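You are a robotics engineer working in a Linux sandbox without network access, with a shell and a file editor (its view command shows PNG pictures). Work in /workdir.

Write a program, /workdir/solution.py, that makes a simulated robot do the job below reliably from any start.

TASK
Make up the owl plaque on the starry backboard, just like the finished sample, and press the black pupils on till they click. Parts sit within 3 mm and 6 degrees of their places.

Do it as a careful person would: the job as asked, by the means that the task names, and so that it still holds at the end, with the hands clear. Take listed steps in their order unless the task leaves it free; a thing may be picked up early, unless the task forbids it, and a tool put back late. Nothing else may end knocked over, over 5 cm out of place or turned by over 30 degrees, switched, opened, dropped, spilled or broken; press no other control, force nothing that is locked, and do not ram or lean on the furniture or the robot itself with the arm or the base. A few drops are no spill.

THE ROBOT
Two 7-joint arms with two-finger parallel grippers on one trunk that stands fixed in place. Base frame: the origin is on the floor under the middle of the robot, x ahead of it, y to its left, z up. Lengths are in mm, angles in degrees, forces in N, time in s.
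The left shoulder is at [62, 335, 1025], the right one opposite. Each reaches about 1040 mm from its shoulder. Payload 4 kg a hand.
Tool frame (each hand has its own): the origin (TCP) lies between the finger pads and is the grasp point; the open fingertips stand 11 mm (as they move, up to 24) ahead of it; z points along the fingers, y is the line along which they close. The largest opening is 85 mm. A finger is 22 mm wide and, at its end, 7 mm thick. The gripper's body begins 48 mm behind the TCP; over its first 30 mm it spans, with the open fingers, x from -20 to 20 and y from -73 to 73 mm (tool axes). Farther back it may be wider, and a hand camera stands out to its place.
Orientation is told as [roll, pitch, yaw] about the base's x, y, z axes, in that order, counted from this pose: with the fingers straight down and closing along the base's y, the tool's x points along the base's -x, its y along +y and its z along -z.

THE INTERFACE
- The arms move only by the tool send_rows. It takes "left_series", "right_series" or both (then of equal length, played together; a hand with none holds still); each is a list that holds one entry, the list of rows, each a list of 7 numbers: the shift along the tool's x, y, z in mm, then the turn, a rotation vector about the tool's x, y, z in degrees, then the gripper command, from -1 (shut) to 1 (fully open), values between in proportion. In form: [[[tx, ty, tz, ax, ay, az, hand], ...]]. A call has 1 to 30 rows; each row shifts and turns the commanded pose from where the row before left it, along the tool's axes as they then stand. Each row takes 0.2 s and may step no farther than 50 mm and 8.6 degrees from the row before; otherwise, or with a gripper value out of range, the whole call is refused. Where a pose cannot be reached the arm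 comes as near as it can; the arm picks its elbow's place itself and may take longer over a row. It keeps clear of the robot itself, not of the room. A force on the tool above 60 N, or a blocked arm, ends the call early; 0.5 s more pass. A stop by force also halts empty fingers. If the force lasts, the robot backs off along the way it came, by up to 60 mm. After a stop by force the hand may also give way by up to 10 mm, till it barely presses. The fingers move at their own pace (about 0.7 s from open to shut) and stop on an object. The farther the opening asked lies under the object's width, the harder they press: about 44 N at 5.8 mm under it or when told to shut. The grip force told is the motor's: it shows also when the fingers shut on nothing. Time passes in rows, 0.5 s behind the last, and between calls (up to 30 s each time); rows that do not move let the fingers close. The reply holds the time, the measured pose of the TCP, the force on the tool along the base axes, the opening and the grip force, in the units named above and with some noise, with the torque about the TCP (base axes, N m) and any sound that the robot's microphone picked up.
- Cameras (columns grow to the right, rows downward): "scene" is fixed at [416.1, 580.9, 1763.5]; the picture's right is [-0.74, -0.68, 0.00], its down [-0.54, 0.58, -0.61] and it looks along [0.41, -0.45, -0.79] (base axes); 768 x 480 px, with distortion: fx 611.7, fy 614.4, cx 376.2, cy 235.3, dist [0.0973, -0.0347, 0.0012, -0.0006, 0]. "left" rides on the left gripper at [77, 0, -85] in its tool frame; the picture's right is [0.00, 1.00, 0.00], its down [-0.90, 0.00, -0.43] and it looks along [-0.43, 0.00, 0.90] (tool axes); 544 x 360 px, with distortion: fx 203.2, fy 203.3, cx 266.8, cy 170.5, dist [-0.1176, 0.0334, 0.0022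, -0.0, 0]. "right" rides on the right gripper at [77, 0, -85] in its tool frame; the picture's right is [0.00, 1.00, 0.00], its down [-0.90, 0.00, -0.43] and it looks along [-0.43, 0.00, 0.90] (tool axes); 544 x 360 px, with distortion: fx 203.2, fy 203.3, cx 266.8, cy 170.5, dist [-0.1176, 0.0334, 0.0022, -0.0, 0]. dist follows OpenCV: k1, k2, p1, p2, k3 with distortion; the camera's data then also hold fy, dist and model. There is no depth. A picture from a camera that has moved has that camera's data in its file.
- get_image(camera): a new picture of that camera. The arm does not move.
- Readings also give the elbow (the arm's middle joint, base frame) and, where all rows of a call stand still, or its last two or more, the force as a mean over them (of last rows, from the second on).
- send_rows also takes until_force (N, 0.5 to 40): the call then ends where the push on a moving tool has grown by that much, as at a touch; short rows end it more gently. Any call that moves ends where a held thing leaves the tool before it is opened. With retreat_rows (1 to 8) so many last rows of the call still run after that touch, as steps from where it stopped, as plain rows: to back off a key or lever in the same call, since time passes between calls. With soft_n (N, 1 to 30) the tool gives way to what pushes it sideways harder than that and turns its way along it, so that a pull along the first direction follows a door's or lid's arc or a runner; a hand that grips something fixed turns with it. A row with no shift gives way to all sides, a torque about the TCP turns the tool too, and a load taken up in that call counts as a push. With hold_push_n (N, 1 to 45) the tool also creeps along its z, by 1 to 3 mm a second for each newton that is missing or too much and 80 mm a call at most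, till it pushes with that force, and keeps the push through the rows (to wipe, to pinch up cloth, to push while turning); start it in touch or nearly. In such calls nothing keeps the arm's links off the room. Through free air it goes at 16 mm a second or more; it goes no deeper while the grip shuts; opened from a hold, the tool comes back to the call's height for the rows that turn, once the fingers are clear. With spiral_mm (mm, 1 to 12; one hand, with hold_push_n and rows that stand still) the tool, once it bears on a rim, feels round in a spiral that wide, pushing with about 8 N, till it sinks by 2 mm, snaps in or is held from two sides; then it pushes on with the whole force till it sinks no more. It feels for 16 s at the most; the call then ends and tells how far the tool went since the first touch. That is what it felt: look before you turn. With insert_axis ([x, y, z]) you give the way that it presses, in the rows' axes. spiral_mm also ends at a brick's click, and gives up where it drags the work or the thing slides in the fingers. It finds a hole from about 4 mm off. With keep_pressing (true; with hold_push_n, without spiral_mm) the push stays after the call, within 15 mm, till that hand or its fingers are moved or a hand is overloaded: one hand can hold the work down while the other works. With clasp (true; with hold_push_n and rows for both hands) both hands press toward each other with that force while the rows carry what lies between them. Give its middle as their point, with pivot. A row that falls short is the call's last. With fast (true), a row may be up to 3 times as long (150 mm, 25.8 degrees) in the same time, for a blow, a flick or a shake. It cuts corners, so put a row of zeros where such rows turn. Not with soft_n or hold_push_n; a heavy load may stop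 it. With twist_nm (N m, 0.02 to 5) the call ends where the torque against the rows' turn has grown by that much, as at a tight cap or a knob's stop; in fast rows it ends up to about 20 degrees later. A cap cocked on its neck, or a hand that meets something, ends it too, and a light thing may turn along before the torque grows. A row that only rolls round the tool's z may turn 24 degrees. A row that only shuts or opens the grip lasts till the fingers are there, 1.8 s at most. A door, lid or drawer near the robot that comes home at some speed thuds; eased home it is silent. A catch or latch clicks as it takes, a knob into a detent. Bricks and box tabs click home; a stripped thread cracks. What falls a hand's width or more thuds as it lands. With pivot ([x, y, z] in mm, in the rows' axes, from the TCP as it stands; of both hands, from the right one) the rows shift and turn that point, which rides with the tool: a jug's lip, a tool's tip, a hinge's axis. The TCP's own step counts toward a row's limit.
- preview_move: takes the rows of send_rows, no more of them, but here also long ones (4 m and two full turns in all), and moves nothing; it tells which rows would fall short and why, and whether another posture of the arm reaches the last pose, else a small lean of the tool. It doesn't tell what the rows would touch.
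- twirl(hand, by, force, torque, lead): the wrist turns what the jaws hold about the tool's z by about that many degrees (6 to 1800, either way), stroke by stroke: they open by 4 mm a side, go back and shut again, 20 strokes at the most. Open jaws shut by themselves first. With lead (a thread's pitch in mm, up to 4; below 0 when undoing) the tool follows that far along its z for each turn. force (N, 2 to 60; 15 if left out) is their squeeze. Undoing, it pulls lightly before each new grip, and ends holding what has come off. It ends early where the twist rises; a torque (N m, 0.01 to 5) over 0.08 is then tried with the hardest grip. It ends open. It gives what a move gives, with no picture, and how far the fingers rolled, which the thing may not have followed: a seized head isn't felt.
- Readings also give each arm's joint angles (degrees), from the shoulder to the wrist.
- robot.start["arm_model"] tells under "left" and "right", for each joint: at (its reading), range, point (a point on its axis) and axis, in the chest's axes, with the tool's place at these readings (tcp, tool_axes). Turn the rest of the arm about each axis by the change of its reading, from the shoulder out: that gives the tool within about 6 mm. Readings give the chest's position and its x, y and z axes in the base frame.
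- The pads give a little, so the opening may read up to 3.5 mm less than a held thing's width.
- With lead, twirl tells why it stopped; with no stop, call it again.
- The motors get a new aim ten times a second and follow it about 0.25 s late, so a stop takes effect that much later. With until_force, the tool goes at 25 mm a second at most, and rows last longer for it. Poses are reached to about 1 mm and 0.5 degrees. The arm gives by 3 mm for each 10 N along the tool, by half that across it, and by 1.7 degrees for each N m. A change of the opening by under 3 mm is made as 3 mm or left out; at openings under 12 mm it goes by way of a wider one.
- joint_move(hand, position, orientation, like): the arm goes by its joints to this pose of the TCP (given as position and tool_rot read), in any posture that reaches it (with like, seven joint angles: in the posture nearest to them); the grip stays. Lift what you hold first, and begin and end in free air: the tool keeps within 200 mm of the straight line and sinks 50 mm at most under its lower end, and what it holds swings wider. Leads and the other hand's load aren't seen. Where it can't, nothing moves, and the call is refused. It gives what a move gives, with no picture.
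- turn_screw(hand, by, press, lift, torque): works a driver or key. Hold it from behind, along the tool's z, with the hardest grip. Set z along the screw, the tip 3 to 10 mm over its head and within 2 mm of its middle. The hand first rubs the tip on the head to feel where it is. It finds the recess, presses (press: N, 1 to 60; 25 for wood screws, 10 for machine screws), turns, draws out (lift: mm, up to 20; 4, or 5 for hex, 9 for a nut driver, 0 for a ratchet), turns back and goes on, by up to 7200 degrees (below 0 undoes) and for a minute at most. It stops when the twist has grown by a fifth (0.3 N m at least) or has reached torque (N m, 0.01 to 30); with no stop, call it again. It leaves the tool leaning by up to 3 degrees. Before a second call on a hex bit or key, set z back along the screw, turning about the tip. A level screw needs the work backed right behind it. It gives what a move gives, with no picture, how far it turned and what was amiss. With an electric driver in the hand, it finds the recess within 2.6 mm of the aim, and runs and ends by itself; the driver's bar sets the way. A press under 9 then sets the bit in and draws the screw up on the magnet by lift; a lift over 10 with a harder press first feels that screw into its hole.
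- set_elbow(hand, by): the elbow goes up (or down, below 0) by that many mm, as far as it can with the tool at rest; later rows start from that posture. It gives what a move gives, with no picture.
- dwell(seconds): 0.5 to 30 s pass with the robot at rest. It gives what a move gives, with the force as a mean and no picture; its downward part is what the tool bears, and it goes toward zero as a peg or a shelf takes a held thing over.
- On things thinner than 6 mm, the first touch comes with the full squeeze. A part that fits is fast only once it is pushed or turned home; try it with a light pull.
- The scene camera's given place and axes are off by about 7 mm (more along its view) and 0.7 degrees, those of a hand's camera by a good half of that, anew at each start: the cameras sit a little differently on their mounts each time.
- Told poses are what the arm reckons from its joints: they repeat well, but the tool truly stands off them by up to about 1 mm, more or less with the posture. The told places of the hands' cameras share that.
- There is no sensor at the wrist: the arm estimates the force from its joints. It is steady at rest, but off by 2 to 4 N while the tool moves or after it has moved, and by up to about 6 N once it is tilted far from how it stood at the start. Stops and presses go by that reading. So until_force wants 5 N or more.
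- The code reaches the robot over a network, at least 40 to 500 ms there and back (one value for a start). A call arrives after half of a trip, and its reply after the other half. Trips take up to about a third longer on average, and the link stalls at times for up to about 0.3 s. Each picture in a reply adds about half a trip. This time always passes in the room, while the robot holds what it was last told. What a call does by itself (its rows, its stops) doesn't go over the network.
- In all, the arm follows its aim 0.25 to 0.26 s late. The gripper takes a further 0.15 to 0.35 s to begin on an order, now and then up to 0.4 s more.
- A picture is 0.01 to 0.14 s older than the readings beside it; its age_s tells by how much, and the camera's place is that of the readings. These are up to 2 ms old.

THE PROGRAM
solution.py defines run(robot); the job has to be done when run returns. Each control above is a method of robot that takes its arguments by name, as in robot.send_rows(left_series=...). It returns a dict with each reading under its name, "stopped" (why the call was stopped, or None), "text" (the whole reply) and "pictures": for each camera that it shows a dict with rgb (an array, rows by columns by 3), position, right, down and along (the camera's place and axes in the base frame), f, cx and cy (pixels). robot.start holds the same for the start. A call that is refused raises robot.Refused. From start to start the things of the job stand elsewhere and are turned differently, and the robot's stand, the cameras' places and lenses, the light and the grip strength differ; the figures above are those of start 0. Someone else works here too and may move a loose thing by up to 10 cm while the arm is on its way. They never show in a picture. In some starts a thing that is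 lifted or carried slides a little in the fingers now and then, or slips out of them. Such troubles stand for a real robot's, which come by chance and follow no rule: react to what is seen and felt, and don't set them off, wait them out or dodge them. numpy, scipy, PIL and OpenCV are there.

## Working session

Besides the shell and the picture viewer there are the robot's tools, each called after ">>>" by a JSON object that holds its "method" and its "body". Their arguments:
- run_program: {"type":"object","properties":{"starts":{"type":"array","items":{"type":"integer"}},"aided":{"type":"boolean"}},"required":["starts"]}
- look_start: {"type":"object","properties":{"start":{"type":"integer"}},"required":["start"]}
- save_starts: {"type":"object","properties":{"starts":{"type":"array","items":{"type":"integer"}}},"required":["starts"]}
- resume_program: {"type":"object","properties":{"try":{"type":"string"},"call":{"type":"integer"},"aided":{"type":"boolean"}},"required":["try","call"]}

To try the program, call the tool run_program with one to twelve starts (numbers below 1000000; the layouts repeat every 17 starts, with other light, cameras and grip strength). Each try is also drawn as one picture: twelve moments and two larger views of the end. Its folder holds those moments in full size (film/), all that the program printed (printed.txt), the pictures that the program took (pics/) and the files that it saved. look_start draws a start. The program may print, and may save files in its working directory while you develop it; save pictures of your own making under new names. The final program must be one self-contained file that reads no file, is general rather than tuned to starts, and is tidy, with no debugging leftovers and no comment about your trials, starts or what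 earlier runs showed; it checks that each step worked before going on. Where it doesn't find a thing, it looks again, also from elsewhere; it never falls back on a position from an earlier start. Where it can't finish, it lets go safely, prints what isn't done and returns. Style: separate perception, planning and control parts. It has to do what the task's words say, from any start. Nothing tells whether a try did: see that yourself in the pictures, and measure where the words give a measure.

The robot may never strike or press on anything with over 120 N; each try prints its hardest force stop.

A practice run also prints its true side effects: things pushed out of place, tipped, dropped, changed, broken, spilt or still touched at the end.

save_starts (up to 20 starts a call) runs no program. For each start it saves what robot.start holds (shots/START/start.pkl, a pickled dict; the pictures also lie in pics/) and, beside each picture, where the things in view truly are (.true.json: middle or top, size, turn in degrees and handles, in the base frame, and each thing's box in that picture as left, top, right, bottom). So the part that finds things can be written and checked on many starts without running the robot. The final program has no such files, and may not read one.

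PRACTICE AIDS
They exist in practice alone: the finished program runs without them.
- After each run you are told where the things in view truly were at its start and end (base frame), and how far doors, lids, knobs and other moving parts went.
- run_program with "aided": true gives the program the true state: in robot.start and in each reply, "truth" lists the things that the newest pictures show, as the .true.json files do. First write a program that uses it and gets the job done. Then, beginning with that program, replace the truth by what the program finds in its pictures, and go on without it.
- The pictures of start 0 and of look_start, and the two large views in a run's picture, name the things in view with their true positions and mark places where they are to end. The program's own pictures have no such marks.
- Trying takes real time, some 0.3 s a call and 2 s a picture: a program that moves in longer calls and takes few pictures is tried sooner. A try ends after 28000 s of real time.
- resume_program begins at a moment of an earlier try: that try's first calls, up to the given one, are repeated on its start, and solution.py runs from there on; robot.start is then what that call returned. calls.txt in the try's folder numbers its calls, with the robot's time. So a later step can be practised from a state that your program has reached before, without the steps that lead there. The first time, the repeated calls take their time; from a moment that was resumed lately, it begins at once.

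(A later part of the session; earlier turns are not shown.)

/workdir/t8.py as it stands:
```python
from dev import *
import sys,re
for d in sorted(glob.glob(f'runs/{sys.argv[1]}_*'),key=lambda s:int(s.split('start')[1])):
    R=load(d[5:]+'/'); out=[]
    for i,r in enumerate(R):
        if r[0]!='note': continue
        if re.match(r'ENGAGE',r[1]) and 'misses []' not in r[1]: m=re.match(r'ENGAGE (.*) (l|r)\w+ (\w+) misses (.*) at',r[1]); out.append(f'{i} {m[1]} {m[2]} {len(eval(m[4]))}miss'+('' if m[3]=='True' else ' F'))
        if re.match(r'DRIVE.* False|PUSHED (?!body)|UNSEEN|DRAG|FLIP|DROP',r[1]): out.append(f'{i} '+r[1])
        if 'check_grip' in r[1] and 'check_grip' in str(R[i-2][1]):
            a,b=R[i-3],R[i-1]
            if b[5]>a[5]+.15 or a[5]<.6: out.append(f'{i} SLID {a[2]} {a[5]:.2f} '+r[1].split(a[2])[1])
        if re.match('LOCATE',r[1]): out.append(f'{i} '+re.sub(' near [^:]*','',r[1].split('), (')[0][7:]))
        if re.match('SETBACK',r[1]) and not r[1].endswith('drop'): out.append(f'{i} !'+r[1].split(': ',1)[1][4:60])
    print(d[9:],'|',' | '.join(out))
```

```bash
cd /workdir && ls && python3 t8.py 015 && wc -l src/*
```

```text
ba1.py
ba2.py
build.sh
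col.py
dev.py
devdrop.py
devhooks.py
devtail.py
ed.py
exp1.py
exp2.py
exp3.py
exp4.py
final.py
lib0.py
lib1.py
mock.py
off.py
or1.py
or2.py
pics
pu.py
runs
sh1.py
shots
solution.py
src
src_v1
src_v2
start0
t1.py
t10.py
t11.py
t12.py
t13.py
t14.py
t15.py
t16.py
t17.py
t18.py
t19.py
t2.py
t3.py
t4.py
t5.py
t6.py
t7.py
t8.py
t9.py
v
start4 | 177 PUSHED branch | 302 DROP heart | 315 heart: [([633.3, 29.6, 18.8, -86.0], 4, 0.99 | 380 DROP beak | 393 beak: [([660.9, -36.1, 16.2, 127.4], 41, 0.83 | 394 !e is no way to take the beak | 403 beak: [([661.1, -36.2, 16.0, 126.4], 41, 0.83 | 404 !e is no way to take the beak | 413 beak: [([661.0, -35.9, 15.3, 126.7], 40, 0.81 | 417 !eye disc is not where it was seen | 427 eye disc: [([527.9, 77.0, 0.0, 0.9], 0, 1.0 | 440 DROP left eye disc | 453 eye disc: [([688.8, 22.1, 17.9, 0.3], 0, 1.0 | 514 DROP right eye disc | 527 eye disc: [([694.6, -67.3, 13.1, 0.2], 19, 0.92 | 579 !e is no way to take the beak | 588 beak: [([662.6, -35.6, 14.4, 127.1], 40, 0.8 | 589 !e is no way to take the beak | 598 beak: [([662.6, -35.6, 15.2, 127.4], 40, 0.84 | 599 !e is no way to take the beak | 608 beak: [([662.5, -35.7, 15.0, 129.2], 41, 0.83 | 609 !e is no way to take the beak | 618 beak: [([662.7, -35.6, 16.1, 127.8], 41, 0.81 | 619 !e is no way to take the beak | 628 beak: [([662.6, -35.7, 15.9, 128.4], 41, 0.82 | 640 DROP left pupil | 653 pupil-side: [([606.2, -32.5, 7.5, 156.6], 19, 0.79 | 654 !e is no way to take the pupil | 661 pupil: [([713.5, 344.5, -0.1, 2.9], 0, 1.0 | 662 !e is no way to take the pupil | 671 pupil: [([608.4, -30.8, 14.1, -2.6], 9, 0.71 | 682 !grip on the pupil is 0 mm wide | 695 !grip on the pupil is 0 mm wide | 708 !grip on the pupil is 0 mm wide | 721 !grip on the pupil is 0 mm wide | 736 !grip on the pupil is 0 mm wide |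 755 !pupil is not where it was seen | 764 pupil: [([610.7, -28.7, 14.0, -5.9], 7, 0.74 | 777 !grip on the pupil is 0 mm wide | 791 !grip on the pupil is 0 mm wide | 807 !grip on the pupil is 0 mm wide | 822 !grip on the pupil is 0 mm wide | 831 !pupil is not where it was seen | 840 pupil: [([612.2, -29.0, 13.8, 3.0], 6, 0.75 | 856 !grip on the pupil is 0 mm wide | 869 !grip on the pupil is 0 mm wide
start6 | 197 !head slipped out of the fingers | 209 head: [([712.4, -171.5, 0.2, -90.2], 0, 0.99 | 334 DROP heart | 347 heart: [([583.8, -56.4, 25.7, -75.7], 21, 0.94 | 411 DROP beak | 424 beak: [([640.4, -119.2, -0.2, -28.7], 0, 0.99 | 465 DROP left eye disc | 478 eye disc: [([841.0, 31.0, -0.5, -7.9], 0, 0.12 | 490 !right arm fell short of its goal | 492 !right arm fell short of its goal | 507 eye disc: [([514.4, 56.7, -0.4, 0.2], 0, 0.99 | 548 eye disc: [([776.0, 30.1, 0.5, 0.4], 0, 1.0 | 563 DROP right eye disc | 576 eye disc: [([768.0, 20.9, 4.9, -1.2], 18, 1.0 | 644 DROP left pupil | 657 pupil: [([694.5, 92.0, 0.3, -5.5], 0, 0.97 | 702 DROP right pupil | 715 pupil: [([722.5, -126.4, -0.3, -11.4], 0, 0.99
start13 | 109 !wing slipped out of the fingers | 121 wing: [([516.6, 15.8, 8.2, -161.3], 2, 1.0 | 326 !fingers met something over the heart | 333 !heart is not where it was seen | 342 heart: [([700.1, -55.9, -0.2, 112.1], 0, 1.0 | 354 DROP heart | 367 heart: [([639.7, -6.3, 2.7, 132.1], 14, 0.99 | 379 DROP beak | 392 beak: [([518.4, -78.9, 0.3, -167.1], 0, 0.34 | 401 beak: [([524.9, -75.7, 7.2, -14.4], 38, 0.48 | 428 !e is no way to take the beak | 435 beak: [([896.4, -873.0, 34.3, -73.1], 18, 0.75 | 436 !e is no way to take the beak | 443 beak: [([938.9, -834.9, 0.0, -98.0], 0, 0.74 | 454 DROP left eye disc | 467 eye disc: [([567.8, -87.3, 2.9, 0.1], 15, 0.97 | 485 !eye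 disc is not where it was seen | 494 eye disc: [([514.9, -110.2, 4.6, -0.8], 19, 0.98 | 512 !eye disc is not where it was seen | 521 eye disc: [([514.7, -110.6, 4.4, 0.3], 18, 0.96 | 545 !eye disc is not where it was seen | 554 eye disc: [([514.9, -110.8, 3.1, -0.5], 18, 0.94 | 573 !eye disc is not where it was seen | 582 eye disc: [([515.2, -110.6, 3.9, -1.5], 18, 0.93 | 604 !fingers met something over the eye disc | 657 !e is no way to take the beak | 664 beak: [([892.3, -884.6, 35.8, -64.5], 33, 0.77 | 665 !e is no way to take the beak | 672 beak: [([945.4, -890.9, 5.9, -6.3], 13, 0.86 | 673 !e is no way to take the beak | 680 beak: [([935.5, -750.2, 3.6, -68.9], 31, 0.75 | 684 !eye disc is not where it was seen | 693 eye disc: [([515.0, -109.6, 3.8, 0.2], 17, 0.97 | 721 !eye disc does not sit in the fingers as planned | 741 SLID eye disc 0.42  0.57 d=[0.76, 0.12, 0.14, 0.43, 7.73, -0.16] | 765 UNSEEN left eye disc | 766 !left eye disc cannot be seen on the pegs | 775 eye disc: [([563.6, -15.7, 29.8, 5.1], 42, 0.98 | 804 DROP right eye disc | 817 eye disc: [([507.2, 33.8, 21.6, -0.5], 16, 0.94 | 863 !e is no way to take the beak | 871 beak: [([900.3, -886.4, 23.6, 113.6], 25, 0.8 | 872 !e is no way to take the beak | 879 beak: [([809.5, -840.6, 43.5, 30.2], 18, 0.77 | 925 DROP left pupil | 938 pupil-down: [([545.8, -93.8, -0.0, -13.3], 0, 1.0 | 983 !fingers met something over the pupil | 995 !fingers met something over the pupil | 1022 !fingers met something over the pupil | 1035 !fingers met something over the pupil | 1048 !fingers met something over the pupil | 1070 !fingers met something over the pupil | 1082 !fingers met something over the pupil | 1125 pupil-side: [([538.6, -139.9, -0.3, 78.3], 0, 0.97 | 1126 FLIP done | 1150 pupil: [([538.7, -140.0, -0.6, 2.1], 0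, 0.98 | 1151 FLIP done | 1162 DROP right pupil
start16 | 146 right wing l 3miss F | 161 right wing l 4miss | 325 DROP heart | 338 heart: [([564.8, 95.7, 21.3, -84.6], 16, 0.99 | 401 DROP beak | 414 beak: [([439.9, -26.7, 4.1, 125.4], 31, 0.46 | 423 beak: [([457.5, -5.1, 28.8, 93.5], 43, 0.75 | 429 !beak is not where it was seen | 438 beak: [([554.6, -17.6, -0.7, -85.9], 0, 0.39 | 447 beak: [([439.6, -7.8, 10.9, 133.4], 43, 0.88 | 453 !beak is not where it was seen | 459 !left arm fell short of its goal | 470 DROP left eye disc | 480 !left arm fell short of its goal | 491 DROP right eye disc | 501 !left arm fell short of its goal | 507 !left arm fell short of its goal | 513 !left arm fell short of its goal | 519 !left arm fell short of its goal | 525 !left arm fell short of its goal | 531 !left arm fell short of its goal | 537 !left arm fell short of its goal | 543 !left arm fell short of its goal | 549 !left arm fell short of its goal | 555 !left arm fell short of its goal | 561 !left arm fell short of its goal | 567 !left arm fell short of its goal | 573 !left arm fell short of its goal | 579 !left arm fell short of its goal | 585 !left arm fell short of its goal | 591 !left arm fell short of its goal | 597 !left arm fell short of its goal
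  333 src/a_models.py
  488 src/b_perception.py
  440 src/c_planning.py
  151 src/d_control.py
  537 src/e_job.py
 1949 total
```

```bash
cd /workdir && cat src/e_job.py
```

```text
# ======================================================================================
# The job
# ======================================================================================

SURVEY_HEIGHT = 280.0
SURVEY_STATIONS = [(500, 130, 0), (610, 130, 8), (720, 130, 18), (720, 400, 18), (610, 400, 8), (500, 400, 0)]
REST = (380, 480, 290)
CALIBRATION_VIEWS = [(0, 130), (-80, 110), (0, 70), (80, 110)]
INSPECTION_VIEWS = [(-80, 110), (0, 130), (80, 110)]
SURE_SCORE = 0.45
FOUND_SCORE = 0.6
BOARD_SPREAD = (3, 3, 0.6, 0.15, 0.15, 1.5)
GRIPPED_SPREAD = (1.5, 0.7, 0.4, 0.2, 0.2, 4)
HELD_SPREAD = (0.5, 0.2, 0.3, 0.3, 0.6, 0.5)
SLID_SPREAD = (4, 0.3, 2, 0.5, 6, 1)
ASKEW_SPREAD = (1.5, 1.5, 1, 2, 2, 2)
SEATED_SPREAD = (0.4, 0.4, 4, 1.5, 1.5, 2)
SEATING_FORCES = (12, 18)
CLICKING_FORCES = (14, 20, 26, 32)
HOME_GAP = 1.3
ATTEMPTS = 8


class Job:
    def __init__(self, robot):
        self.arms = {side: Arm(robot, side) for side in ("left", "right")}
        self.scene = Scene()
        self.resting = set()
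        self.vacated = []
        self.home = set()

    # ---- Moving about ----

    def planner(self, part=None):
        return Planner(self.scene, {side: arm.reach for side, arm in self.arms.items()}, part)

    def travel(self, arm, goal):
        """Takes a hand to a goal, once the other one is out of the way."""
        for other in self.arms.values():
            if other is not arm:
                self.rest(other)
        self.resting.discard(arm.side)
        self.go(arm, goal)

    def go(self, arm, goal):
        """Takes a hand, open unless it holds a part, to a goal over everything in its way."""
        load = arm.load
        points = hand_cloud(arm.opening if load else FULL_OPENING)
        if load:
            kind = load.part.kind
            points = np.vstack([points, apply(load.pose, np.vstack([kind.footprint, kind.edges[0] * [1, 1, 0]]))])
        else:
            arm.aim_grip(FULL_OPENING)
        corners = self.planner(load and load.part).route(arm.side, arm.pose, goal, arm.turn_to(goal), points)
        arm.move(*corners, goal, step=25 if load else 40)

    def rest(self, arm):
        if arm.side not in self.resting:
            self.go(arm, tool_pose(np.multiply(REST, (1, arm.outward, 1)), 0))
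            self.resting.add(arm.side)

    def arm_for(self, pose):
        """The arm to look at a pose with: the nearer one, or the one at work if it is near enough."""
        return min(self.arms.values(), key=lambda arm: -arm.outward * pose[1, 3] + 200 * (arm.side in self.resting))

    def tour(self, arm, target, stations):
        """Views of a target pose from each (winding, height) that is in reach."""
        for winding, height in stations:
            tool = self.planner().viewpoint(arm.side, target[:3, 3], winding, height)
            if tool is not None:
                self.travel(arm, tool)
                yield arm.look()

    # ---- Getting to know the table ----

    def survey(self):
        """Pictures of the whole table, each with the arm that took it."""
        shots = []
        for arm, (x, y, tilt) in product(self.arms.values(), SURVEY_STATIONS):
            self.travel(arm, tool_pose((x, arm.outward * y, SURVEY_HEIGHT), 0, tilt))
            shots.append((arm, arm.shoot()))
        return shots

    def prepare(self):
        """Finds the backboard, calibrates both cameras on it and maps the table."""
        for arm in self.arms.values():
            arm.rise(max(SURVEY_HEIGHT - arm.pose[2, 3], 0))
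        for arm in sorted(self.arms.values(), key=lambda arm: -arm.outward * arm.pose[1, 3]):
            self.rest(arm)
        shots = self.survey()
        views = [arm.view(shot) for arm, shot in shots]
        boards = agreed_sightings(views, BOARD)
        if not boards:
            raise Setback("the backboard is not in sight")
        self.scene.board = boards[0].pose
        self.scene.bare, self.scene.clutter = map_clutter(views, [(BOARD, self.scene.board)])
        for arm in reversed(self.arms.values()):
            self.feel_table(arm)
            self.calibrate(arm)
        self.take_stock([arm.view(shot) for arm, shot in shots])

    def take_stock(self, views):
        """Takes the best sightings for the parts that are missing, the large parts first, and maps the rest."""
        scene = self.scene
        for kind in KINDS:
            for sighting in agreed_sightings(views, kind) if scene.missing(kind) else []:
                refuted = any(part.kind is kind and gap(part.pose, sighting.pose) < 20 for part in self.vacated)
                if scene.missing(kind) and sighting.score > 0.3 and scene.is_free(sighting.pose) and not refuted:
                    scene.loose.append(Part(kind, sighting.pose))
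        scene.bare, scene.clutter = map_clutter(views, scene.things())

    def feel_table(self, arm):
        """Finds the table's height with the shut fingertips, on bare cloth near the backboard."""
        tools = [tool_pose((*spot, 70), arm.reach.bearing(spot)) for spot in self.scene.free_spots(45)]
        tools.sort(key=lambda tool: gap(tool, self.scene.board) + 200 * arm.reach.strain(tool))
        for tool in tools[:16:4]:
            self.travel(arm, tool)
            if arm.look().share_of("cloth", EYE, levelled(arm.pose, 0)) < 0.95:
                continue
            arm.grip(0)
            arm.lower(22, step=5)
            touched = arm.lower(50, force=5, step=2)
            if touched:
                arm.table_height += apply(arm.pose, (0, 0, fingertip(0)))[2]
            arm.rise(60)
            if touched:
                return
        raise Setback("there is no bare place to feel the table")

    def calibrate(self, arm):
        """Finds how the hand's camera really sits, from views of the stars."""
        for _ in range(3):
            views = list(self.tour(arm, self.scene.board, CALIBRATION_VIEWS))
            found = [(view, board) for view, board in zip(views, map(recognise_board, views)) if board is not None]
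            if found:
                self.scene.board = levelled(found[-1][1], 0)
            if len(found) >= 3:
                mount, board, misfit = calibrate(*zip(*found))
                if misfit < 0.8:
                    arm.mount, self.scene.board = mount, board
                    return
        raise Setback(f"the {arm.side} camera could not be calibrated")

    # ---- Keeping up with the table ----

    def notice(self, view, wanted):
        """Updates the loose parts in a close view. The wanted part counts as lost unless it is seen."""
        scene = self.scene
        if wanted.awkward:
            sighting = fit([view], wanted.kind, wanted.pose, ASKEW_SPREAD)
            wanted.pose = sighting.pose
            if sighting.score < 0.35:
                scene.lose(wanted)
        for kind in KINDS:
            shown = [part for part in scene.loose if part.kind is kind and not part.awkward and (
                part is wanted or view.share_seen(kind, part.pose) > 0.9 and gap(part.pose, view.camera) < 200)]
            sightings = [s for s in detect(view, kind) if s.score > SURE_SCORE] if shown else []
            for part in shown:
                near = [s for s in sightings if gap(s.pose, part.pose) < 15]
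                if near:
                    part.pose = levelled(near[0].pose, 0)
                elif part is wanted or view.share_of("cloth", kind, part.pose) > 0.4:
                    scene.lose(part)

    def search(self, kind, near):
        """Looks for a missing part round a pose, from three sides. It may lie on other things."""
        scene = self.scene
        views = list(self.tour(self.arm_for(near), near, INSPECTION_VIEWS))
        if gap(near, scene.board) < 200:
            any(self.track_board(view) for view in reversed(views))
        views = [view.unexplained(scene.things()) for view in views]
        for sighting in locate_pupil(views, near) if kind.name == PUPIL.name else locate(views, kind, near):
            known = any(other.name == kind.name and gap(pose, sighting.pose) < 12 for other, pose in scene.things())
            if scene.missing(kind) and sighting.score > FOUND_SCORE and not known:
                scene.add(sighting.kind, sighting.pose)

    def find_lost(self):
        """Looks for each part that has left its pose, since it may lie in the way."""
        while self.scene.lost:
            part = self.scene.lost.pop()
            self.vacated.append(part)
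            if self.scene.missing(part.kind):
                self.search(part.kind, part.pose)

    def find_anywhere(self, kind):
        """Looks for a missing part on the backboard, and then all over the table."""
        self.search(kind, self.scene.board)
        if self.scene.missing(kind):
            self.take_stock([arm.view(shot) for arm, shot in self.survey()])
        if self.scene.missing(kind):
            raise Setback(f"no {kind.name} is in sight")

    def track_board(self, view):
        """Updates the backboard's pose from a view, if it is about where it was. Tells whether it is."""
        sighting = fit([view.behind(self.scene.plaque())], BOARD, self.scene.board, BOARD_SPREAD)
        if sighting.score > 0.55:
            self.scene.board = sighting.pose
        return sighting.score > 0.55

    def find_board(self, arm):
        """Looks for a backboard that has been moved, and gives a view of it."""
        arm.rise(40)
        for view in self.tour(arm, self.scene.board, CALIBRATION_VIEWS):
            board = recognise_board(view)
            if board is not None:
                self.scene.board = levelled(board, 0)
                return view
        raise Setback("the backboard is not where it was")

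    # ---- Taking a part ----

    def plan(self, place, current):
        """The best transfer of any loose part of the right kind, staying with the current one if it will do."""
        parts = self.scene.parts(place.kind)
        if not parts:
            raise Setback(f"the {place.kind.name} is out of sight")
        options = []
        for part in [part for part in parts if part.askew] or parts:
            def favoured(hold, part=part):
                kept = current is not None and current.part is part and self.hovers(part, hold)
                return (0 if kept else 0.7) + (0.3 if hold.side in self.resting else 0)

            options.append(self.planner(part).transfer(place, favoured))
        if not any(options):
            self.scene.lose(parts[0])
            raise Setback(f"there is no way to take the {place.kind.name}")
        return min(filter(None, options), key=by_cost)

    def hovers(self, part, hold):
        """Whether a hand hangs over a part, about ready for a hold."""
        step = untwist(inv(self.arms[hold.side].pose) @ raised(part.pose @ hold.tool, LOOK_HEIGHT))
        return norm(step[:3]) < 20 and norm(step[3:]) < 7

    def approach(self, place):
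        """Plans, goes over the part and looks, till the plan holds for what is seen there."""
        transfer = None
        for _ in range(5):
            earlier, transfer = transfer, self.plan(place, transfer)
            arm, part = self.arms[transfer.hold.side], transfer.part
            if earlier is not None and earlier.part is part and self.hovers(part, transfer.hold):
                return arm, transfer
            self.travel(arm, raised(part.pose @ transfer.hold.tool, LOOK_HEIGHT))
            self.notice(arm.look(), part)
            if part not in self.scene.loose:
                break
        raise Setback(f"the {place.kind.name} is not where it was seen")

    def pick(self, arm, transfer):
        """Grips a part, and sees how it sits in the fingers."""
        part, hold = transfer.part, transfer.hold
        tool = part.pose @ hold.tool
        arm.aim_grip(transfer.opening)
        arm.move(raised(tool, 18), step=10)
        arm.settle(raised(tool, 18), tolerance=0.6)
        touched = arm.lower(arm.pose[2, 3] - tool[2, 3], step=3)
        height = arm.pose[2, 3] - tool[2, 3]
        if touched and height > (3.5 if part.askew else 2):
            raise Setback(f"the fingers met something over the {part.kind.name}")
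        if abs(height) > 0.6 and not (touched and part.askew):
            arm.move(tool)
        arm.grip(0)
        if not max(hold.width - 5, 2) < arm.opening < hold.width + 2.5:
            raise Setback(f"the grip on the {part.kind.name} is {arm.opening:.0f} mm wide")
        exact = transfer.stopover is None and not part.awkward
        pose = self.see_grip(arm.look(), part, hold) if exact else inv(arm.pose) @ part.pose
        arm.load = Load(part, hold, pose, arm.opening)

    @staticmethod
    def see_grip(view, part, hold):
        """The pose in the tool's frame of a part that the fingers have just centred."""
        jaws = frame(*view.tool[:2, 3], 0, heading_and_tilt(view.tool)[0])
        off_centre = (inv(jaws) @ part.pose @ hold.tool)[1, 3]
        centred = jaws @ frame(y=-off_centre) @ inv(jaws) @ part.pose
        sighting = fit([view], part.kind, centred, GRIPPED_SPREAD, jaws, (4, 2.5, 1.5, 1.5))
        if sighting.score < SURE_SCORE:
            raise Setback(f"the {part.kind.name} does not sit in the fingers as planned")
        return inv(view.tool) @ sighting.pose

    @staticmethod
    def check_grip(view, load):
        """Updates a held part's pose, which may have slid in the fingers on the way."""
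        kind, start, axes = load.part.kind, view.tool @ load.pose, view.tool @ frame(z=load.pose[2, 3])
        kept = fit([view], kind, start, HELD_SPREAD, axes, (4, 2.5, 1.5, 1.5))
        slid = fit([view], kind, start, SLID_SPREAD, axes, (10, 8, 6, 4, 2.5, 1.5, 1.5))
        sighting = slid if slid.score > kept.score + 0.15 else kept
        if sighting.score < SURE_SCORE:
            raise Setback(f"the {kind.name} has slid in the fingers")
        load.pose = inv(view.tool) @ sighting.pose

    # ---- Putting a part down ----

    def carry(self, arm, pose):
        self.travel(arm, pose @ inv(arm.load.pose))

    @staticmethod
    def let_go(arm):
        """Opens a little, and leaves straight upward."""
        arm.load = None
        arm.grip(min(arm.opening + 1 + RELEASE_EXTRA, FULL_OPENING))
        arm.rise(20, step=7)
        arm.aim_grip(FULL_OPENING)
        arm.rise(LOOK_HEIGHT - 20, step=10)

    def set_down(self, arm, pose):
        self.carry(arm, raised(pose, 18))
        arm.press(18, TOUCH_FORCE)
        arm.load.part.pose = levelled(arm.load_pose, 0)
        self.let_go(arm)

    def roll_over(self, arm):
        """Rolls a held pupil a quarter turn, lets it go just over the cloth, and looks how it lies then."""
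        part = arm.load.part
        tools = self.planner(part).roll(arm.side, arm.load.width)
        if tools is None:
            raise Setback("there is no room to roll the pupil over")
        before, after = (raised(tool, 20) for tool in tools)
        self.travel(arm, before)
        arm.move(after, step=15)
        arm.lower(arm.pose[2, 3] - tools[1][2, 3])
        part.pose = levelled(arm.load_pose, 0)
        arm.load = None
        self.scene.loose.remove(part)
        arm.grip(arm.opening + 1 + RELEASE_EXTRA)
        arm.move(raised(after, 10), step=5)
        arm.move(raised(before, 30))
        self.search(PUPIL, part.pose)

    def line_up(self, arm, place):
        """Brings a held part over its pegs, and finds its seat by one picture of both."""
        load = arm.load
        for _ in range(3):
            cost, goal = self.planner(load.part).best_seat(load.actual_hold, place)
            if cost == np.inf:
                raise Setback(f"the {place.name} cannot be seated with this grip")
            turn = inv(self.scene.goal(place)) @ goal
            self.carry(arm, raised(goal, place.peg_length + 5))
            view = arm.look()
            self.check_grip(view, load)
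            if self.track_board(view.behind([(load.part.kind, view.tool @ load.pose)])):
                goal = self.scene.goal(place) @ turn
                return Seat(place, goal, self.planner(load.part).release_height(load.actual_hold, goal))
            self.find_board(arm)
        raise Setback("the backboard does not stay in place")

    @staticmethod
    def offset(arm, seat):
        """Where a held part is, from its seat."""
        return arm.load_pose[:3, 3] - seat.pose[:3, 3]

    def push_down(self, arm, seat, force):
        """Pushes a held part toward its seat, as far as the fingers may follow. Gives its offset."""
        if seat.release:
            arm.lower(self.offset(arm, seat)[2] - seat.release, force, step=2)
        else:
            arm.press(self.offset(arm, seat)[2], force)
        return self.offset(arm, seat)

    def engage(self, arm, seat, misses):
        """Lowers a held part lightly till it takes its pegs. Each miss is noted, and shifts the next aim."""
        peg_length = seat.place.peg_length
        for _ in range(3):
            arm.settle(frame(*next_aim(misses), peg_length + 2.5) @ seat.pose @ inv(arm.load.pose))
            offset = self.push_down(arm, seat, TOUCH_FORCE)
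            if offset[2] < peg_length - 1.2:
                return True
            misses.append(offset[:2])
            arm.rise(3)
        return False

    def drive(self, arm, seat):
        """Pushes an engaged part ever harder till it is down or clicks. Tells whether it stayed on its pegs."""
        snaps = seat.place.kind is PUPIL
        start = offset = self.offset(arm, seat)
        for force in CLICKING_FORCES if snaps else SEATING_FORCES:
            if arm.heard_click if snaps else offset[2] < seat.release + HOME_GAP:
                break
            offset = self.push_down(arm, seat, force)
            jammed, skidded = offset[2] > seat.place.peg_length - 2.5, norm((offset - start)[:2]) > 2.5
            if (jammed or skidded) and not (snaps and arm.heard_click):
                arm.rise(seat.place.peg_length + 3 - offset[2], step=5)
                return False
        return True

    def seat(self, arm, place):
        """Puts a held part on its pegs, looking again whenever a few tries have failed."""
        misses = []
        for _ in range(4):
            seat = self.line_up(arm, place)
            arm.heard_click = False
            if self.engage(arm, seat, misses) and self.drive(arm, seat):
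                down = arm.heard_click if place.kind is PUPIL else self.offset(arm, seat)[2] < HOME_GAP
                self.scene.loose.remove(arm.load.part)
                self.scene.seated.append(place)
                self.let_go(arm)
                if self.verify(arm, place) < 3.5 and down:
                    self.home.add(place)
                return
        raise Setback(f"the {place.name} would not go on the pegs")

    def height_seen(self, view, place):
        """How far over its place a view shows a part to sit on its pegs; None if it does not show it there."""
        goal = self.scene.goal(place)
        view = view.behind([(kind, pose) for kind, pose in self.scene.plaque() if pose[2, 3] > goal[2, 3] + 4])
        sightings = [fit([view], place.kind.plugged, raised(goal, height), SEATED_SPREAD)
                     for height in np.arange(0, place.peg_length - 1, 6)]
        best = max(sightings, key=by_score)
        if best.score > SURE_SCORE and self.scene.sits_at(place, best.pose):
            return best.pose[2, 3] - goal[2, 3]
        return None

    def verify(self, arm, place):
        """Checks by a picture that a part has stayed on its pegs. Gives its height over its place."""
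        view = arm.look()
        if not self.track_board(view):
            view = self.find_board(arm)
        height = self.height_seen(view, place)
        if height is None:
            self.scene.unseat(place)
            raise Setback(f"the {place.name} cannot be seen on the pegs")
        return height

    def push_home(self, place):
        """Presses a part that is on its pegs with the fingertips, till it is felt to be down or clicks."""
        hold = self.planner().push(place)
        arm = self.arms[hold.side]
        self.travel(arm, raised(self.scene.goal(place) @ hold.tool, LOOK_HEIGHT))
        self.verify(arm, place)
        tool = raised(self.scene.goal(place) @ hold.tool, -TIP_CLEARANCE)
        arm.grip(hold.width)
        arm.move(raised(tool, place.peg_length + 3), step=10)
        arm.settle(raised(tool, place.peg_length + 3), tolerance=0.6)
        arm.heard_click = False
        for force in TOUCH_FORCE, *(CLICKING_FORCES if place.kind is PUPIL else SEATING_FORCES):
            arm.press(arm.pose[2, 3] - tool[2, 3], force)
            down = arm.pose[2, 3] - tool[2, 3] < HOME_GAP + 0.5
            if arm.heard_click if place.kind is PUPIL else down:
                break
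        arm.rise(place.peg_length + 3, step=7)
        self.let_go(arm)
        self.verify(arm, place)
        if not (down or arm.heard_click):
            raise Setback(f"the {place.name} would not go all the way down")
        self.home.add(place)

    def inspect(self):
        """Looks over the whole plaque. A part that no view shows on its pegs counts as lost."""
        scene = self.scene
        unseen = list(scene.seated)
        for view in self.tour(self.arm_for(scene.board), scene.board, CALIBRATION_VIEWS):
            self.track_board(view)
            unseen = [place for place in unseen if self.height_seen(view, place) is None]
            if not unseen:
                return
        for place in unseen:
            scene.unseat(place)
            self.home.discard(place)
        raise Setback(f"not seen on the plaque: {', '.join(place.name for place in unseen)}")

    # ---- The whole ----

    def fill(self, place):
        """Brings a part to a place, with a change of grip on the way where one is needed."""
        for _ in range(8):
            arm, transfer = self.approach(place)
            self.pick(arm, transfer)
            if transfer.stopover is not None:
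                self.set_down(arm, transfer.stopover)
            elif transfer.part.kind in OVERTURNED:
                self.roll_over(arm)
            else:
                return self.seat(arm, place)
        raise Setback(f"no grip will do for the {place.name}")

    def free_hand(self, arm):
        """Gets a hand empty and clear: a part that it still holds is laid on bare cloth."""
        load = arm.load
        if arm.holding:
            arm.rise(20)
            spot = self.planner(load.part).stopover({load.hold: 0}, {load.hold: 0})[2]
            self.set_down(arm, load.part.pose if spot is None else spot)
            return self.scene.lose(load.part)
        if load:
            load.part.pose = levelled(arm.load_pose, 0)
            self.scene.lose(load.part)
        if arm.side not in self.resting:
            self.let_go(arm)

    def attempt(self, step, *arguments):
        """Does a step. After a setback it frees the hands and gives False."""
        try:
            step(*arguments)
            return True
        except Setback as setback:
            print(f"Setback: {setback}.")
        for arm in [*self.arms.values()] * 2:
            try:
                if arm.load or arm.command < 1:
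                    self.free_hand(arm)
            except Setback as setback:
                print(f"Setback: {setback}.")
        return False

    def advance(self, place):
        """Takes the next step that a place needs."""
        if self.scene.lost:
            self.find_lost()
        elif place in self.scene.seated:
            self.push_home(place)
        elif self.scene.parts(place.kind):
            self.fill(place)
        else:
            self.find_anywhere(place.kind)

    def assemble(self):
        """Works through the places in order, the pupils last; one that keeps failing waits for the others."""
        failures = Counter()
        while True:
            due = [place for place in [*self.scene.seated, *self.scene.open_places()]
                   if place not in self.home and failures[place] < ATTEMPTS]
            if not due:
                return
            place = min(due, key=lambda p: (p.kind is PUPIL, failures[p] // 3))
            failures[place] += not self.attempt(self.advance, place)


def run(robot):
    job = Job(robot)
    if any(job.attempt(job.prepare) for _ in range(3)):
        job.assemble()
        if not job.attempt(job.inspect):
            job.assemble()
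    for arm in job.arms.values():
        job.attempt(job.rest, arm)
    undone = [place.name for place in PLACES if place not in job.home]
    print(f"Not done: {', '.join(undone)}." if undone else "The owl plaque is complete.")
```

```bash
cd /workdir && cat src/c_planning.py
```

```text
# ======================================================================================
# Planning: what lies where, what the arms reach, which grip to take and which way to go
# ======================================================================================

TIP_CLEARANCE = 1.3
OPEN_EXTRA = (16.0, 10.0, 5.0)
RELEASE_EXTRA = 6.0
LEAST_ENGAGEMENT = 6.0
LOOK_HEIGHT = 55.0
TILT_COSTS = {0: 0.0, 8: 0.3, 16: 1.1, 24: 2.6, 30: 4.0, -8: 0.8, -16: 2.5}
REGRIP_COST = 3.0
ROLL_TILTS = (-16, 66)
AIM_ERROR = 0.8
CATCH_RADIUS = 1.0
PUSH_OPENINGS = {WING: 13, BODY: 20, HEART: 16, BEAK: 11, EYE: 16}


@dataclass(eq=False)
class Part:
    """A loose part."""
    kind: Kind
    pose: np.ndarray

    @property
    def askew(self):
        """Whether it lies on or leans against something."""
        return self.pose[2, 3] > 2.5 or lean_of(self.pose) > 6

    @property
    def awkward(self):
        return self.askew or self.kind in OVERTURNED


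class Scene:
    """What is known of the table: the loose parts, the places whose parts are on their pegs, and the
    parts that have left the pose they were last seen in. Heights count from the table's top."""

    def __init__(self):
        self.board = None
        self.loose = []
        self.seated = []
        self.lost = []
        self.bare = Raster(8.0)
        self.clutter = Raster(8.0)

    def goal(self, place):
        return self.board @ place.pose

    def plaque(self):
        """Each seated part as (kind, pose)."""
        return [(place.kind, self.goal(place)) for place in self.seated]

    def things(self, without=None):
        """Each known thing as (kind, pose)."""
        board = [] if self.board is None else [(BOARD, self.board)]
        return board + self.plaque() + [(part.kind, part.pose) for part in self.loose if part is not without]

    def relief(self, margin, without=None):
        """The height of the known things, widened by a margin."""
        prisms = []
        for kind, pose in self.things(without):
            for outline, top in [(piece, kind.height) for piece in kind.pieces] + kind.pegs:
                corners = apply(pose, at_height(outline, top))
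                prisms.append((corners[:, 2].max(), corners))
        raster = Raster(1.0)
        for top, corners in sorted(prisms, key=lambda prism: prism[0]):
            raster.paint(corners, top)
        return raster.grown(margin)

    def is_free(self, pose):
        return self.relief(2).at(pose[:3, 3]) == 0

    def lose(self, part):
        self.loose.remove(part)
        self.lost.append(part)

    def unseat(self, place):
        self.seated.remove(place)
        self.lost.append(Part(place.kind, self.goal(place)))

    def sits_at(self, place, pose):
        """Whether a part at this pose is on the pegs of a place, though maybe not all the way down."""
        offset = inv(self.goal(place)) @ pose
        turned = abs(wrap(yaw_of(offset), place.kind.period)) if place.kind.period else 0
        return (norm(offset[:2, 3]) < 2.5 and turned < 5 and -4 < offset[2, 3] < place.peg_length - 1.5
                and lean_of(offset) < 9)

    def add(self, kind, pose):
        """Enters a part that was missing, as seated if it has come to lie on its pegs."""
        for place in self.open_places():
            if place.kind is kind and self.sits_at(place, pose):
                self.seated.append(place)
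                return
        part = Part(kind, pose)
        self.loose.append(part if part.askew else Part(kind, levelled(pose, 0)))

    def open_places(self):
        """The empty places that can be filled now."""
        names = {place.name for place in self.seated}
        return [place for place in PLACES if place not in self.seated and names.issuperset(place.needs)]

    def free_spots(self, radius, without=None):
        """Points with bare cloth all round them."""
        centres = self.bare.centres()
        free = (self.bare.values > 0) & (self.relief(4, without).at(centres) == 0)
        room = cv2.distanceTransform(np.uint8(free), cv2.DIST_L2, 5) * self.bare.cell
        return centres[::3, ::3][room[::3, ::3] > radius]

    def parts(self, kind):
        """The loose parts of a kind, whichever way up they lie."""
        return [part for part in self.loose if part.kind.name == kind.name]

    def missing(self, kind):
        """How many parts of a kind are neither seated nor known to lie somewhere."""
        places = [place for place in PLACES if place.kind.name == kind.name and place not in self.seated]
        return len(places) - len(self.parts(kind))


class Reach:
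    """What one arm reaches in comfort, judged by where its wrist comes to lie."""
    UPPER_ARM, FOREARM, HAND = 420.7, 314.4, 309.5

    def __init__(self, shoulder):
        self.shoulder = shoulder

    def to_wrist(self, tool):
        return tool[:3, 3] - self.HAND * tool[:3, 2] - self.shoulder

    def bearing(self, position):
        return np.degrees(np.arctan2(position[1] - self.shoulder[1], position[0] - self.shoulder[0]))

    def winding(self, tool):
        """How far the hand is turned from having its camera on the far side."""
        return wrap(heading_and_tilt(tool)[0] - self.bearing(tool[:3, 3]))

    def strain(self, tool):
        """A cost for an awkward pose; infinite for one out of reach."""
        wrist = self.to_wrist(tool)
        length, winding = norm(wrist), abs(self.winding(tool))
        if not 300 < length < 718 or winding > 140:
            return np.inf
        droop = np.arccos((length ** 2 + self.FOREARM ** 2 - self.UPPER_ARM ** 2) / (2 * length * self.FOREARM))
        pitch = np.arcsin(wrist[2] / length) - droop
        forearm = np.r_[wrist[:2] / norm(wrist[:2]) * np.cos(pitch), np.sin(pitch)]
        bend = np.degrees(np.arccos(forearm @ tool[:3, 2]))
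        if not 18 < bend < 110:
            return np.inf
        return ((max(length - 660, 0) / 55) ** 2 + (max(400 - length, 0) / 80) ** 2
                + (max(35 - bend, 0) / 12) ** 2 + (winding / 140) ** 4)

    def headroom(self, tool):
        """How far the tool can rise straight up."""
        wrist = self.to_wrist(tool)
        return max(np.sqrt(max(729 ** 2 - wrist[:2] @ wrist[:2], 0)) - wrist[2], 0)

    def working_strain(self, tool):
        """The strain of a pose that the hand also has to rise from."""
        return self.strain(tool) if self.headroom(tool) > LOOK_HEIGHT else np.inf


def cloud(xs, ys, zs, spacing):
    lines = [np.linspace(low, high, 2 + int((high - low) / spacing)) for low, high in (xs, ys)]
    return np.stack(np.meshgrid(*lines, zs), -1).reshape(-1, 3)


HAND_BODY = np.vstack([cloud((-20, 20), (-73, 73), (-48,), 10), cloud((-45, 45), (-75, 75), (-78,), 14),
                       cloud((45, 100), (-35, 35), (-66, -100), 12), cloud((-48, 48), (-48, 48), (-130, -190), 16)])
WRIST = cloud((-70, 70), (-70, 70), np.arange(-380, -200, 20), 14)


def hand_cloud(opening, closing_to=None):
    """Points on the underside of the hand; with closing_to, also on the pads' way there."""
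    half, tip = opening / 2, fingertip(opening)
    inner = half if closing_to is None else closing_to / 2
    across = (-PAD_HALF_WIDTH, PAD_HALF_WIDTH)
    finger = np.vstack([cloud(across, (inner, half + PAD_THICKNESS), (fingertip(2 * inner), tip - 6), 3),
                        cloud(across, (half, half + 13), (tip - 16, tip - 28), 4),
                        cloud((-18, 18), (half, half + 30), (tip - 42,), 6)])
    return np.vstack([finger, finger * [1, -1, 1], HAND_BODY])


def intrusion(raster, tool, points):
    """How deep points of the tool dip into a height map; negative if they stay over it."""
    world = apply(tool, points)
    return (raster.at(world) - world[:, 2]).max()


@dataclass(eq=False)
class Hold:
    """One way for one arm to hold a part: the tool's pose in the part's frame."""
    side: str
    width: float
    tool: np.ndarray
    cost: float


def holds_for(grips, sides, lifts=(0,), tilts=tuple(TILT_COSTS), centred=False):
    """Each grip, either way round, at each tilt and lift. Unless centred, a tilted pad grips near its lower corner."""
    for side, grip, turn, tilt, lift in product(sides, grips, (90, -90), tilts, lifts):
        tool = tool_pose((0, 0, 0), grip.angle + turn, tilt)
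        low_side = -1 if tilt >= 0 else 1
        inset = PAD_HALF_WIDTH if centred else min(PAD_HALF_WIDTH, 1.7 / np.tan(np.radians(abs(tilt) + 1e-3)))
        middle = frame(grip.x, grip.y, grip.height + TIP_CLEARANCE + lift, grip.angle + turn)
        corner = apply(tool, (low_side * PAD_HALF_WIDTH, 0, fingertip(grip.width - 1)))
        tool[:3, 3] = apply(middle, (low_side * inset, 0, 0)) - corner
        yield Hold(side, grip.width, tool, grip.cost + TILT_COSTS[tilt] + lift / 2)


def rolling_holds(kind, sides):
    """The holds from which tilting the tool forward rolls an overturned pupil toward upright."""
    lift = 2 if kind is PUPIL_ON_SIDE else 0
    holds = holds_for(kind.grips, sides, (lift,), ROLL_TILTS[:1], centred=True)
    return [hold for hold in holds if kind is PUPIL_UPTURNED or abs(heading_and_tilt(hold.tool)[0]) < 1]


def alike_poses(kind, pose):
    """The poses in which a part looks the same."""
    return [pose @ frame(yaw=yaw) for yaw in np.arange(0, 360, kind.period or 15)]


def next_aim(misses):
    """The offset from a seat that is likeliest to catch the pegs, once the part has missed them at others."""
    spots = np.array(list(product(np.linspace(-2.4, 2.4, 25), repeat=2)))
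    chance = np.exp(-0.5 * (norm(spots, axis=1) / AIM_ERROR) ** 2)
    for miss in misses:
        chance *= 1 - 0.9 * np.exp(-(norm(spots - miss, axis=1) / CATCH_RADIUS) ** 4)
    catches = norm(spots[:, None] - spots[None], axis=2) < 0.7 * CATCH_RADIUS
    return spots[np.argmax(catches @ chance)]


@dataclass
class Seat:
    """The pose that a held part is to end in, and how far over it the fingers have to let go."""
    place: Place
    pose: np.ndarray
    release: float


@dataclass
class Transfer:
    """A planned pick, and where the part is to be set down on the way if it needs a second grip."""
    part: Part
    hold: Hold
    opening: float
    cost: float
    stopover: np.ndarray = None


def by_cost(transfer):
    return transfer.cost


class Planner:
    """Chooses grips and ways for the scene as it is known now, leaving out the part in question."""

    def __init__(self, scene, reaches, part=None):
        self.scene, self.reaches, self.part = scene, reaches, part

    @cached_property
    def close_relief(self):
        return self.scene.relief(1, self.part)

    @cached_property
    def wide_relief(self):
        return self.scene.relief(4, self.part)

    @cached_property
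    def clutter(self):
        return self.scene.clutter.grown(8)

    def clutter_cost(self, tool, points):
        depth = intrusion(self.clutter, tool, points)
        return 0.0 if depth < 0 else 2 + min(depth, 100) / 25

    def pick_cost(self, hold, pose):
        """The cost of taking a part that lies at pose, and the opening to do it with."""
        tool = pose @ hold.tool
        strain = self.reaches[hold.side].working_strain(tool)
        if strain < np.inf:
            reliefs = self.wide_relief, self.close_relief, self.close_relief
            for squeeze, (extra, relief) in enumerate(zip(OPEN_EXTRA, reliefs)):
                opening = min(hold.width + extra, FULL_OPENING)
                points = hand_cloud(opening, hold.width)
                if intrusion(relief, tool, points) < 0:
                    return strain + 1.5 * squeeze ** 2 + self.clutter_cost(tool, points), opening
        return np.inf, FULL_OPENING

    def release_height(self, hold, pose):
        """How far over pose the part has to be let go, for the fingers to miss its neighbours."""
        points = hand_cloud(min(hold.width + RELEASE_EXTRA, FULL_OPENING), hold.width)
        depth = intrusion(self.close_relief, pose @ hold.tool, points)
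        return depth + TIP_CLEARANCE if depth > 0.3 else 0.0

    def seat_cost(self, hold, place, pose):
        tool = pose @ hold.tool
        strain = self.reaches[hold.side].working_strain(tool)
        if strain == np.inf:
            return np.inf
        height = self.release_height(hold, pose)
        if height > 0 and place.peg_length - height < LEAST_ENGAGEMENT:
            return np.inf
        return strain + height / 4 + self.clutter_cost(tool, HAND_BODY)

    def best_seat(self, hold, place):
        """The cost of seating a part held this way, and which of its alike poses to aim for."""
        options = [(self.seat_cost(hold, place, pose), pose) for pose in alike_poses(place.kind, self.scene.goal(place))]
        return min(options, key=lambda option: option[0])

    def final_costs(self, place):
        """For each hold that can end a transfer: the cost of seating the part, or of rolling it over."""
        kind = self.part.kind
        if kind in OVERTURNED:
            return {hold: 0.0 for hold in rolling_holds(kind, self.reaches)}
        costs, known = {}, {}
        for hold in holds_for(kind.grips, self.reaches):
            key = hold if kind.period else (hold.side, hold.cost)
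            if key not in known:
                known[key] = self.best_seat(hold, place)[0]
            costs[hold] = known[key]
        return costs

    def transfer(self, place, favoured):
        """The cheapest way to bring the part to a place, or None. favoured(hold) prices a change of plan."""
        kind, askew = self.part.kind, self.part.askew
        finals = self.final_costs(place)

        def picks(holds):
            found = ((hold, *self.pick_cost(hold, self.part.pose)) for hold in holds)
            return [Transfer(self.part, hold, opening, cost + hold.cost + favoured(hold))
                    for hold, cost, opening in found if cost < np.inf]

        lifts = (0, 2, 4)
        options = [] if askew else [replace(pick, cost=pick.cost + finals[pick.hold]) for pick in picks(finals)]
        firsts = picks(holds_for(kind.grips, self.reaches, lifts if askew else (0,)))
        if not firsts:
            firsts = picks(holds_for(kind.pinches, self.reaches, lifts, (0, -8, 8, 16), centred=True))
        firsts = {pick.hold: pick for pick in sorted(firsts, key=by_cost)[:6]}
        seconds = sorted(finals, key=lambda hold: finals[hold] + hold.cost)[:6]
        seconds = {hold: finals[hold] + hold.cost + REGRIP_COST for hold in seconds}
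        least = min(map(by_cost, firsts.values()), default=np.inf) + min(seconds.values())
        if least < min(map(by_cost, options), default=np.inf):
            cost, hold, stopover = self.stopover({hold: pick.cost for hold, pick in firsts.items()}, seconds)
            if hold is not None:
                options.append(replace(firsts[hold], cost=cost, stopover=stopover))
        return min((option for option in options if option.cost < np.inf), key=by_cost, default=None)

    def roll(self, side, width):
        """The tool's poses before and after rolling a pupil over, low above a free spot; None if there is none."""
        reach, points = self.reaches[side], hand_cloud(width + RELEASE_EXTRA)
        options = []
        for spot, winding in product(self.scene.free_spots(45, self.part), (-90, -60, 60, 90)):
            tools = [tool_pose((0, 0, 0), reach.bearing(spot) + winding, tilt) for tilt in ROLL_TILTS]
            for tool in tools:
                tool[:3, 3] = np.r_[spot, 0] - tool[:3, 2] * fingertip(width)
                tool[2, 3] += TIP_CLEARANCE - apply(tool, points)[:, 2].min()
            cost = sum(reach.working_strain(tool) for tool in tools) + gap(tools[0], self.part.pose) / 200
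            options.append((cost, tools))
        for cost, tools in sorted(options, key=lambda option: option[0]):
            if cost < np.inf and all(intrusion(raster, tool, cloud) < 0 for tool in tools for raster, cloud in (
                    (self.wide_relief, points), (self.clutter, np.vstack([points, WRIST])))):
                return tools
        return None

    def push(self, place):
        """The easiest way to set the fingertips on a seated part, on both sides of its pegs."""
        kind = place.kind
        grip = Grip(0, 0, 90 if kind is BEAK else 0, PUSH_OPENINGS.get(kind, 0), height=kind.height)
        pose = self.scene.goal(place)

        def cost(hold):
            tool, points = pose @ hold.tool, hand_cloud(hold.width)
            blocked = max(intrusion(self.close_relief, tool, points), 0)
            return hold.cost + self.reaches[hold.side].working_strain(tool) + blocked + self.clutter_cost(tool, points)

        return min(holds_for([grip], self.reaches), key=cost)

    def stopover(self, firsts, seconds):
        """A free pose on the table where one of the first holds can hand the part to one of the second."""
        kind = self.part.kind
        spots = self.scene.free_spots(kind.radius + 22, self.part)
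        detours = norm(spots - self.part.pose[:2, 3], axis=1) + norm(spots - self.scene.board[:2, 3], axis=1)
        shortest = np.argsort(detours + np.maximum(spots[:, 0] - 550, 0))[:120:3]
        options = []
        for index, yaw in product(shortest, range(0, 360, 30)):
            pose = frame(*spots[index], 0, yaw)
            costs = [{h: cost + self.reaches[h.side].working_strain(pose @ h.tool) for h, cost in holds.items()}
                     for holds in (firsts, seconds)]
            first, second = (min(cost, key=cost.get) for cost in costs)
            options.append((detours[index] / 1000, costs[0][first] + costs[1][second], first, second, pose))
        best = (np.inf, None, None)
        for detour, _, first, second, pose in sorted(options, key=lambda option: option[0] + option[1])[:40]:
            cost = detour + firsts[first] + seconds[second] + sum(self.pick_cost(h, pose)[0] for h in (first, second))
            if cost < best[0]:
                best = (cost, first, pose)
        return best

    def route(self, side, start, goal, turn, points):
        """The two upper corners of the lowest clear way from start to goal, for a tool made of points."""
        allowed = max(-5, *(intrusion(self.clutter, end, points) + 5 for end in (start, goal)))
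        obstacles = Raster(1.0, np.maximum(self.wide_relief.values, THICKNESS))
        lowest = min(start[2, 3], goal[2, 3])
        ways = []
        for floor in np.arange(lowest, max(lowest + 1, 270), 4):
            corners = [raised(end, np.clip(floor - end[2, 3], 0, self.reaches[side].headroom(end)))
                       for end in (start, goal)]
            worst = max(max(intrusion(obstacles, tool, points) + 7,
                            (intrusion(self.clutter, tool, points) - allowed) / 10)
                        for tool in between(*corners, turn, 6, 3))
            if worst <= 0:
                return corners
            ways.append((worst, corners))
        return min(ways, key=lambda way: way[0])[1]

    def viewpoint(self, side, target, winding, height):
        """A pose from which the hand's camera sees a target, drawn toward the shoulder till it is in reach."""
        reach = self.reaches[side]
        bearing = reach.bearing(target)
        for back, tilt in product(range(0, 400, 15), (0, 12, 24) if abs(winding) < 50 else (0,)):
            under = apply(frame(*target[:2], 0, bearing), (-back, 0, 0))
            tool = tool_pose(under + [0, 0, height], bearing + winding, tilt)
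            tool[:2, 3] -= tool[:2, 0] * 45 + tool[:2, 2] * height
            while intrusion(self.clutter, tool, hand_cloud(FULL_OPENING)) > -15:
                tool = raised(tool, 20)
            if reach.strain(tool) < 1.5:
                return tool
        return None


def between(start, goal, turn, shift_step, turn_step):
    """Poses from start to goal, the heading changing by turn, in steps no longer than those given."""
    rest = untwist(inv(frame(yaw=turn) @ start) @ goal)[3:]
    count = int(max(norm(goal[:3, 3] - start[:3, 3]) / shift_step, (abs(turn) + norm(rest)) / turn_step)) + 1
    poses = []
    for share in np.linspace(0, 1, count + 1):
        pose = frame(yaw=share * turn) @ start @ twist([0, 0, 0, *(share * rest)])
        pose[:3, 3] = (1 - share) * start[:3, 3] + share * goal[:3, 3]
        poses.append(pose)
    return poses
```

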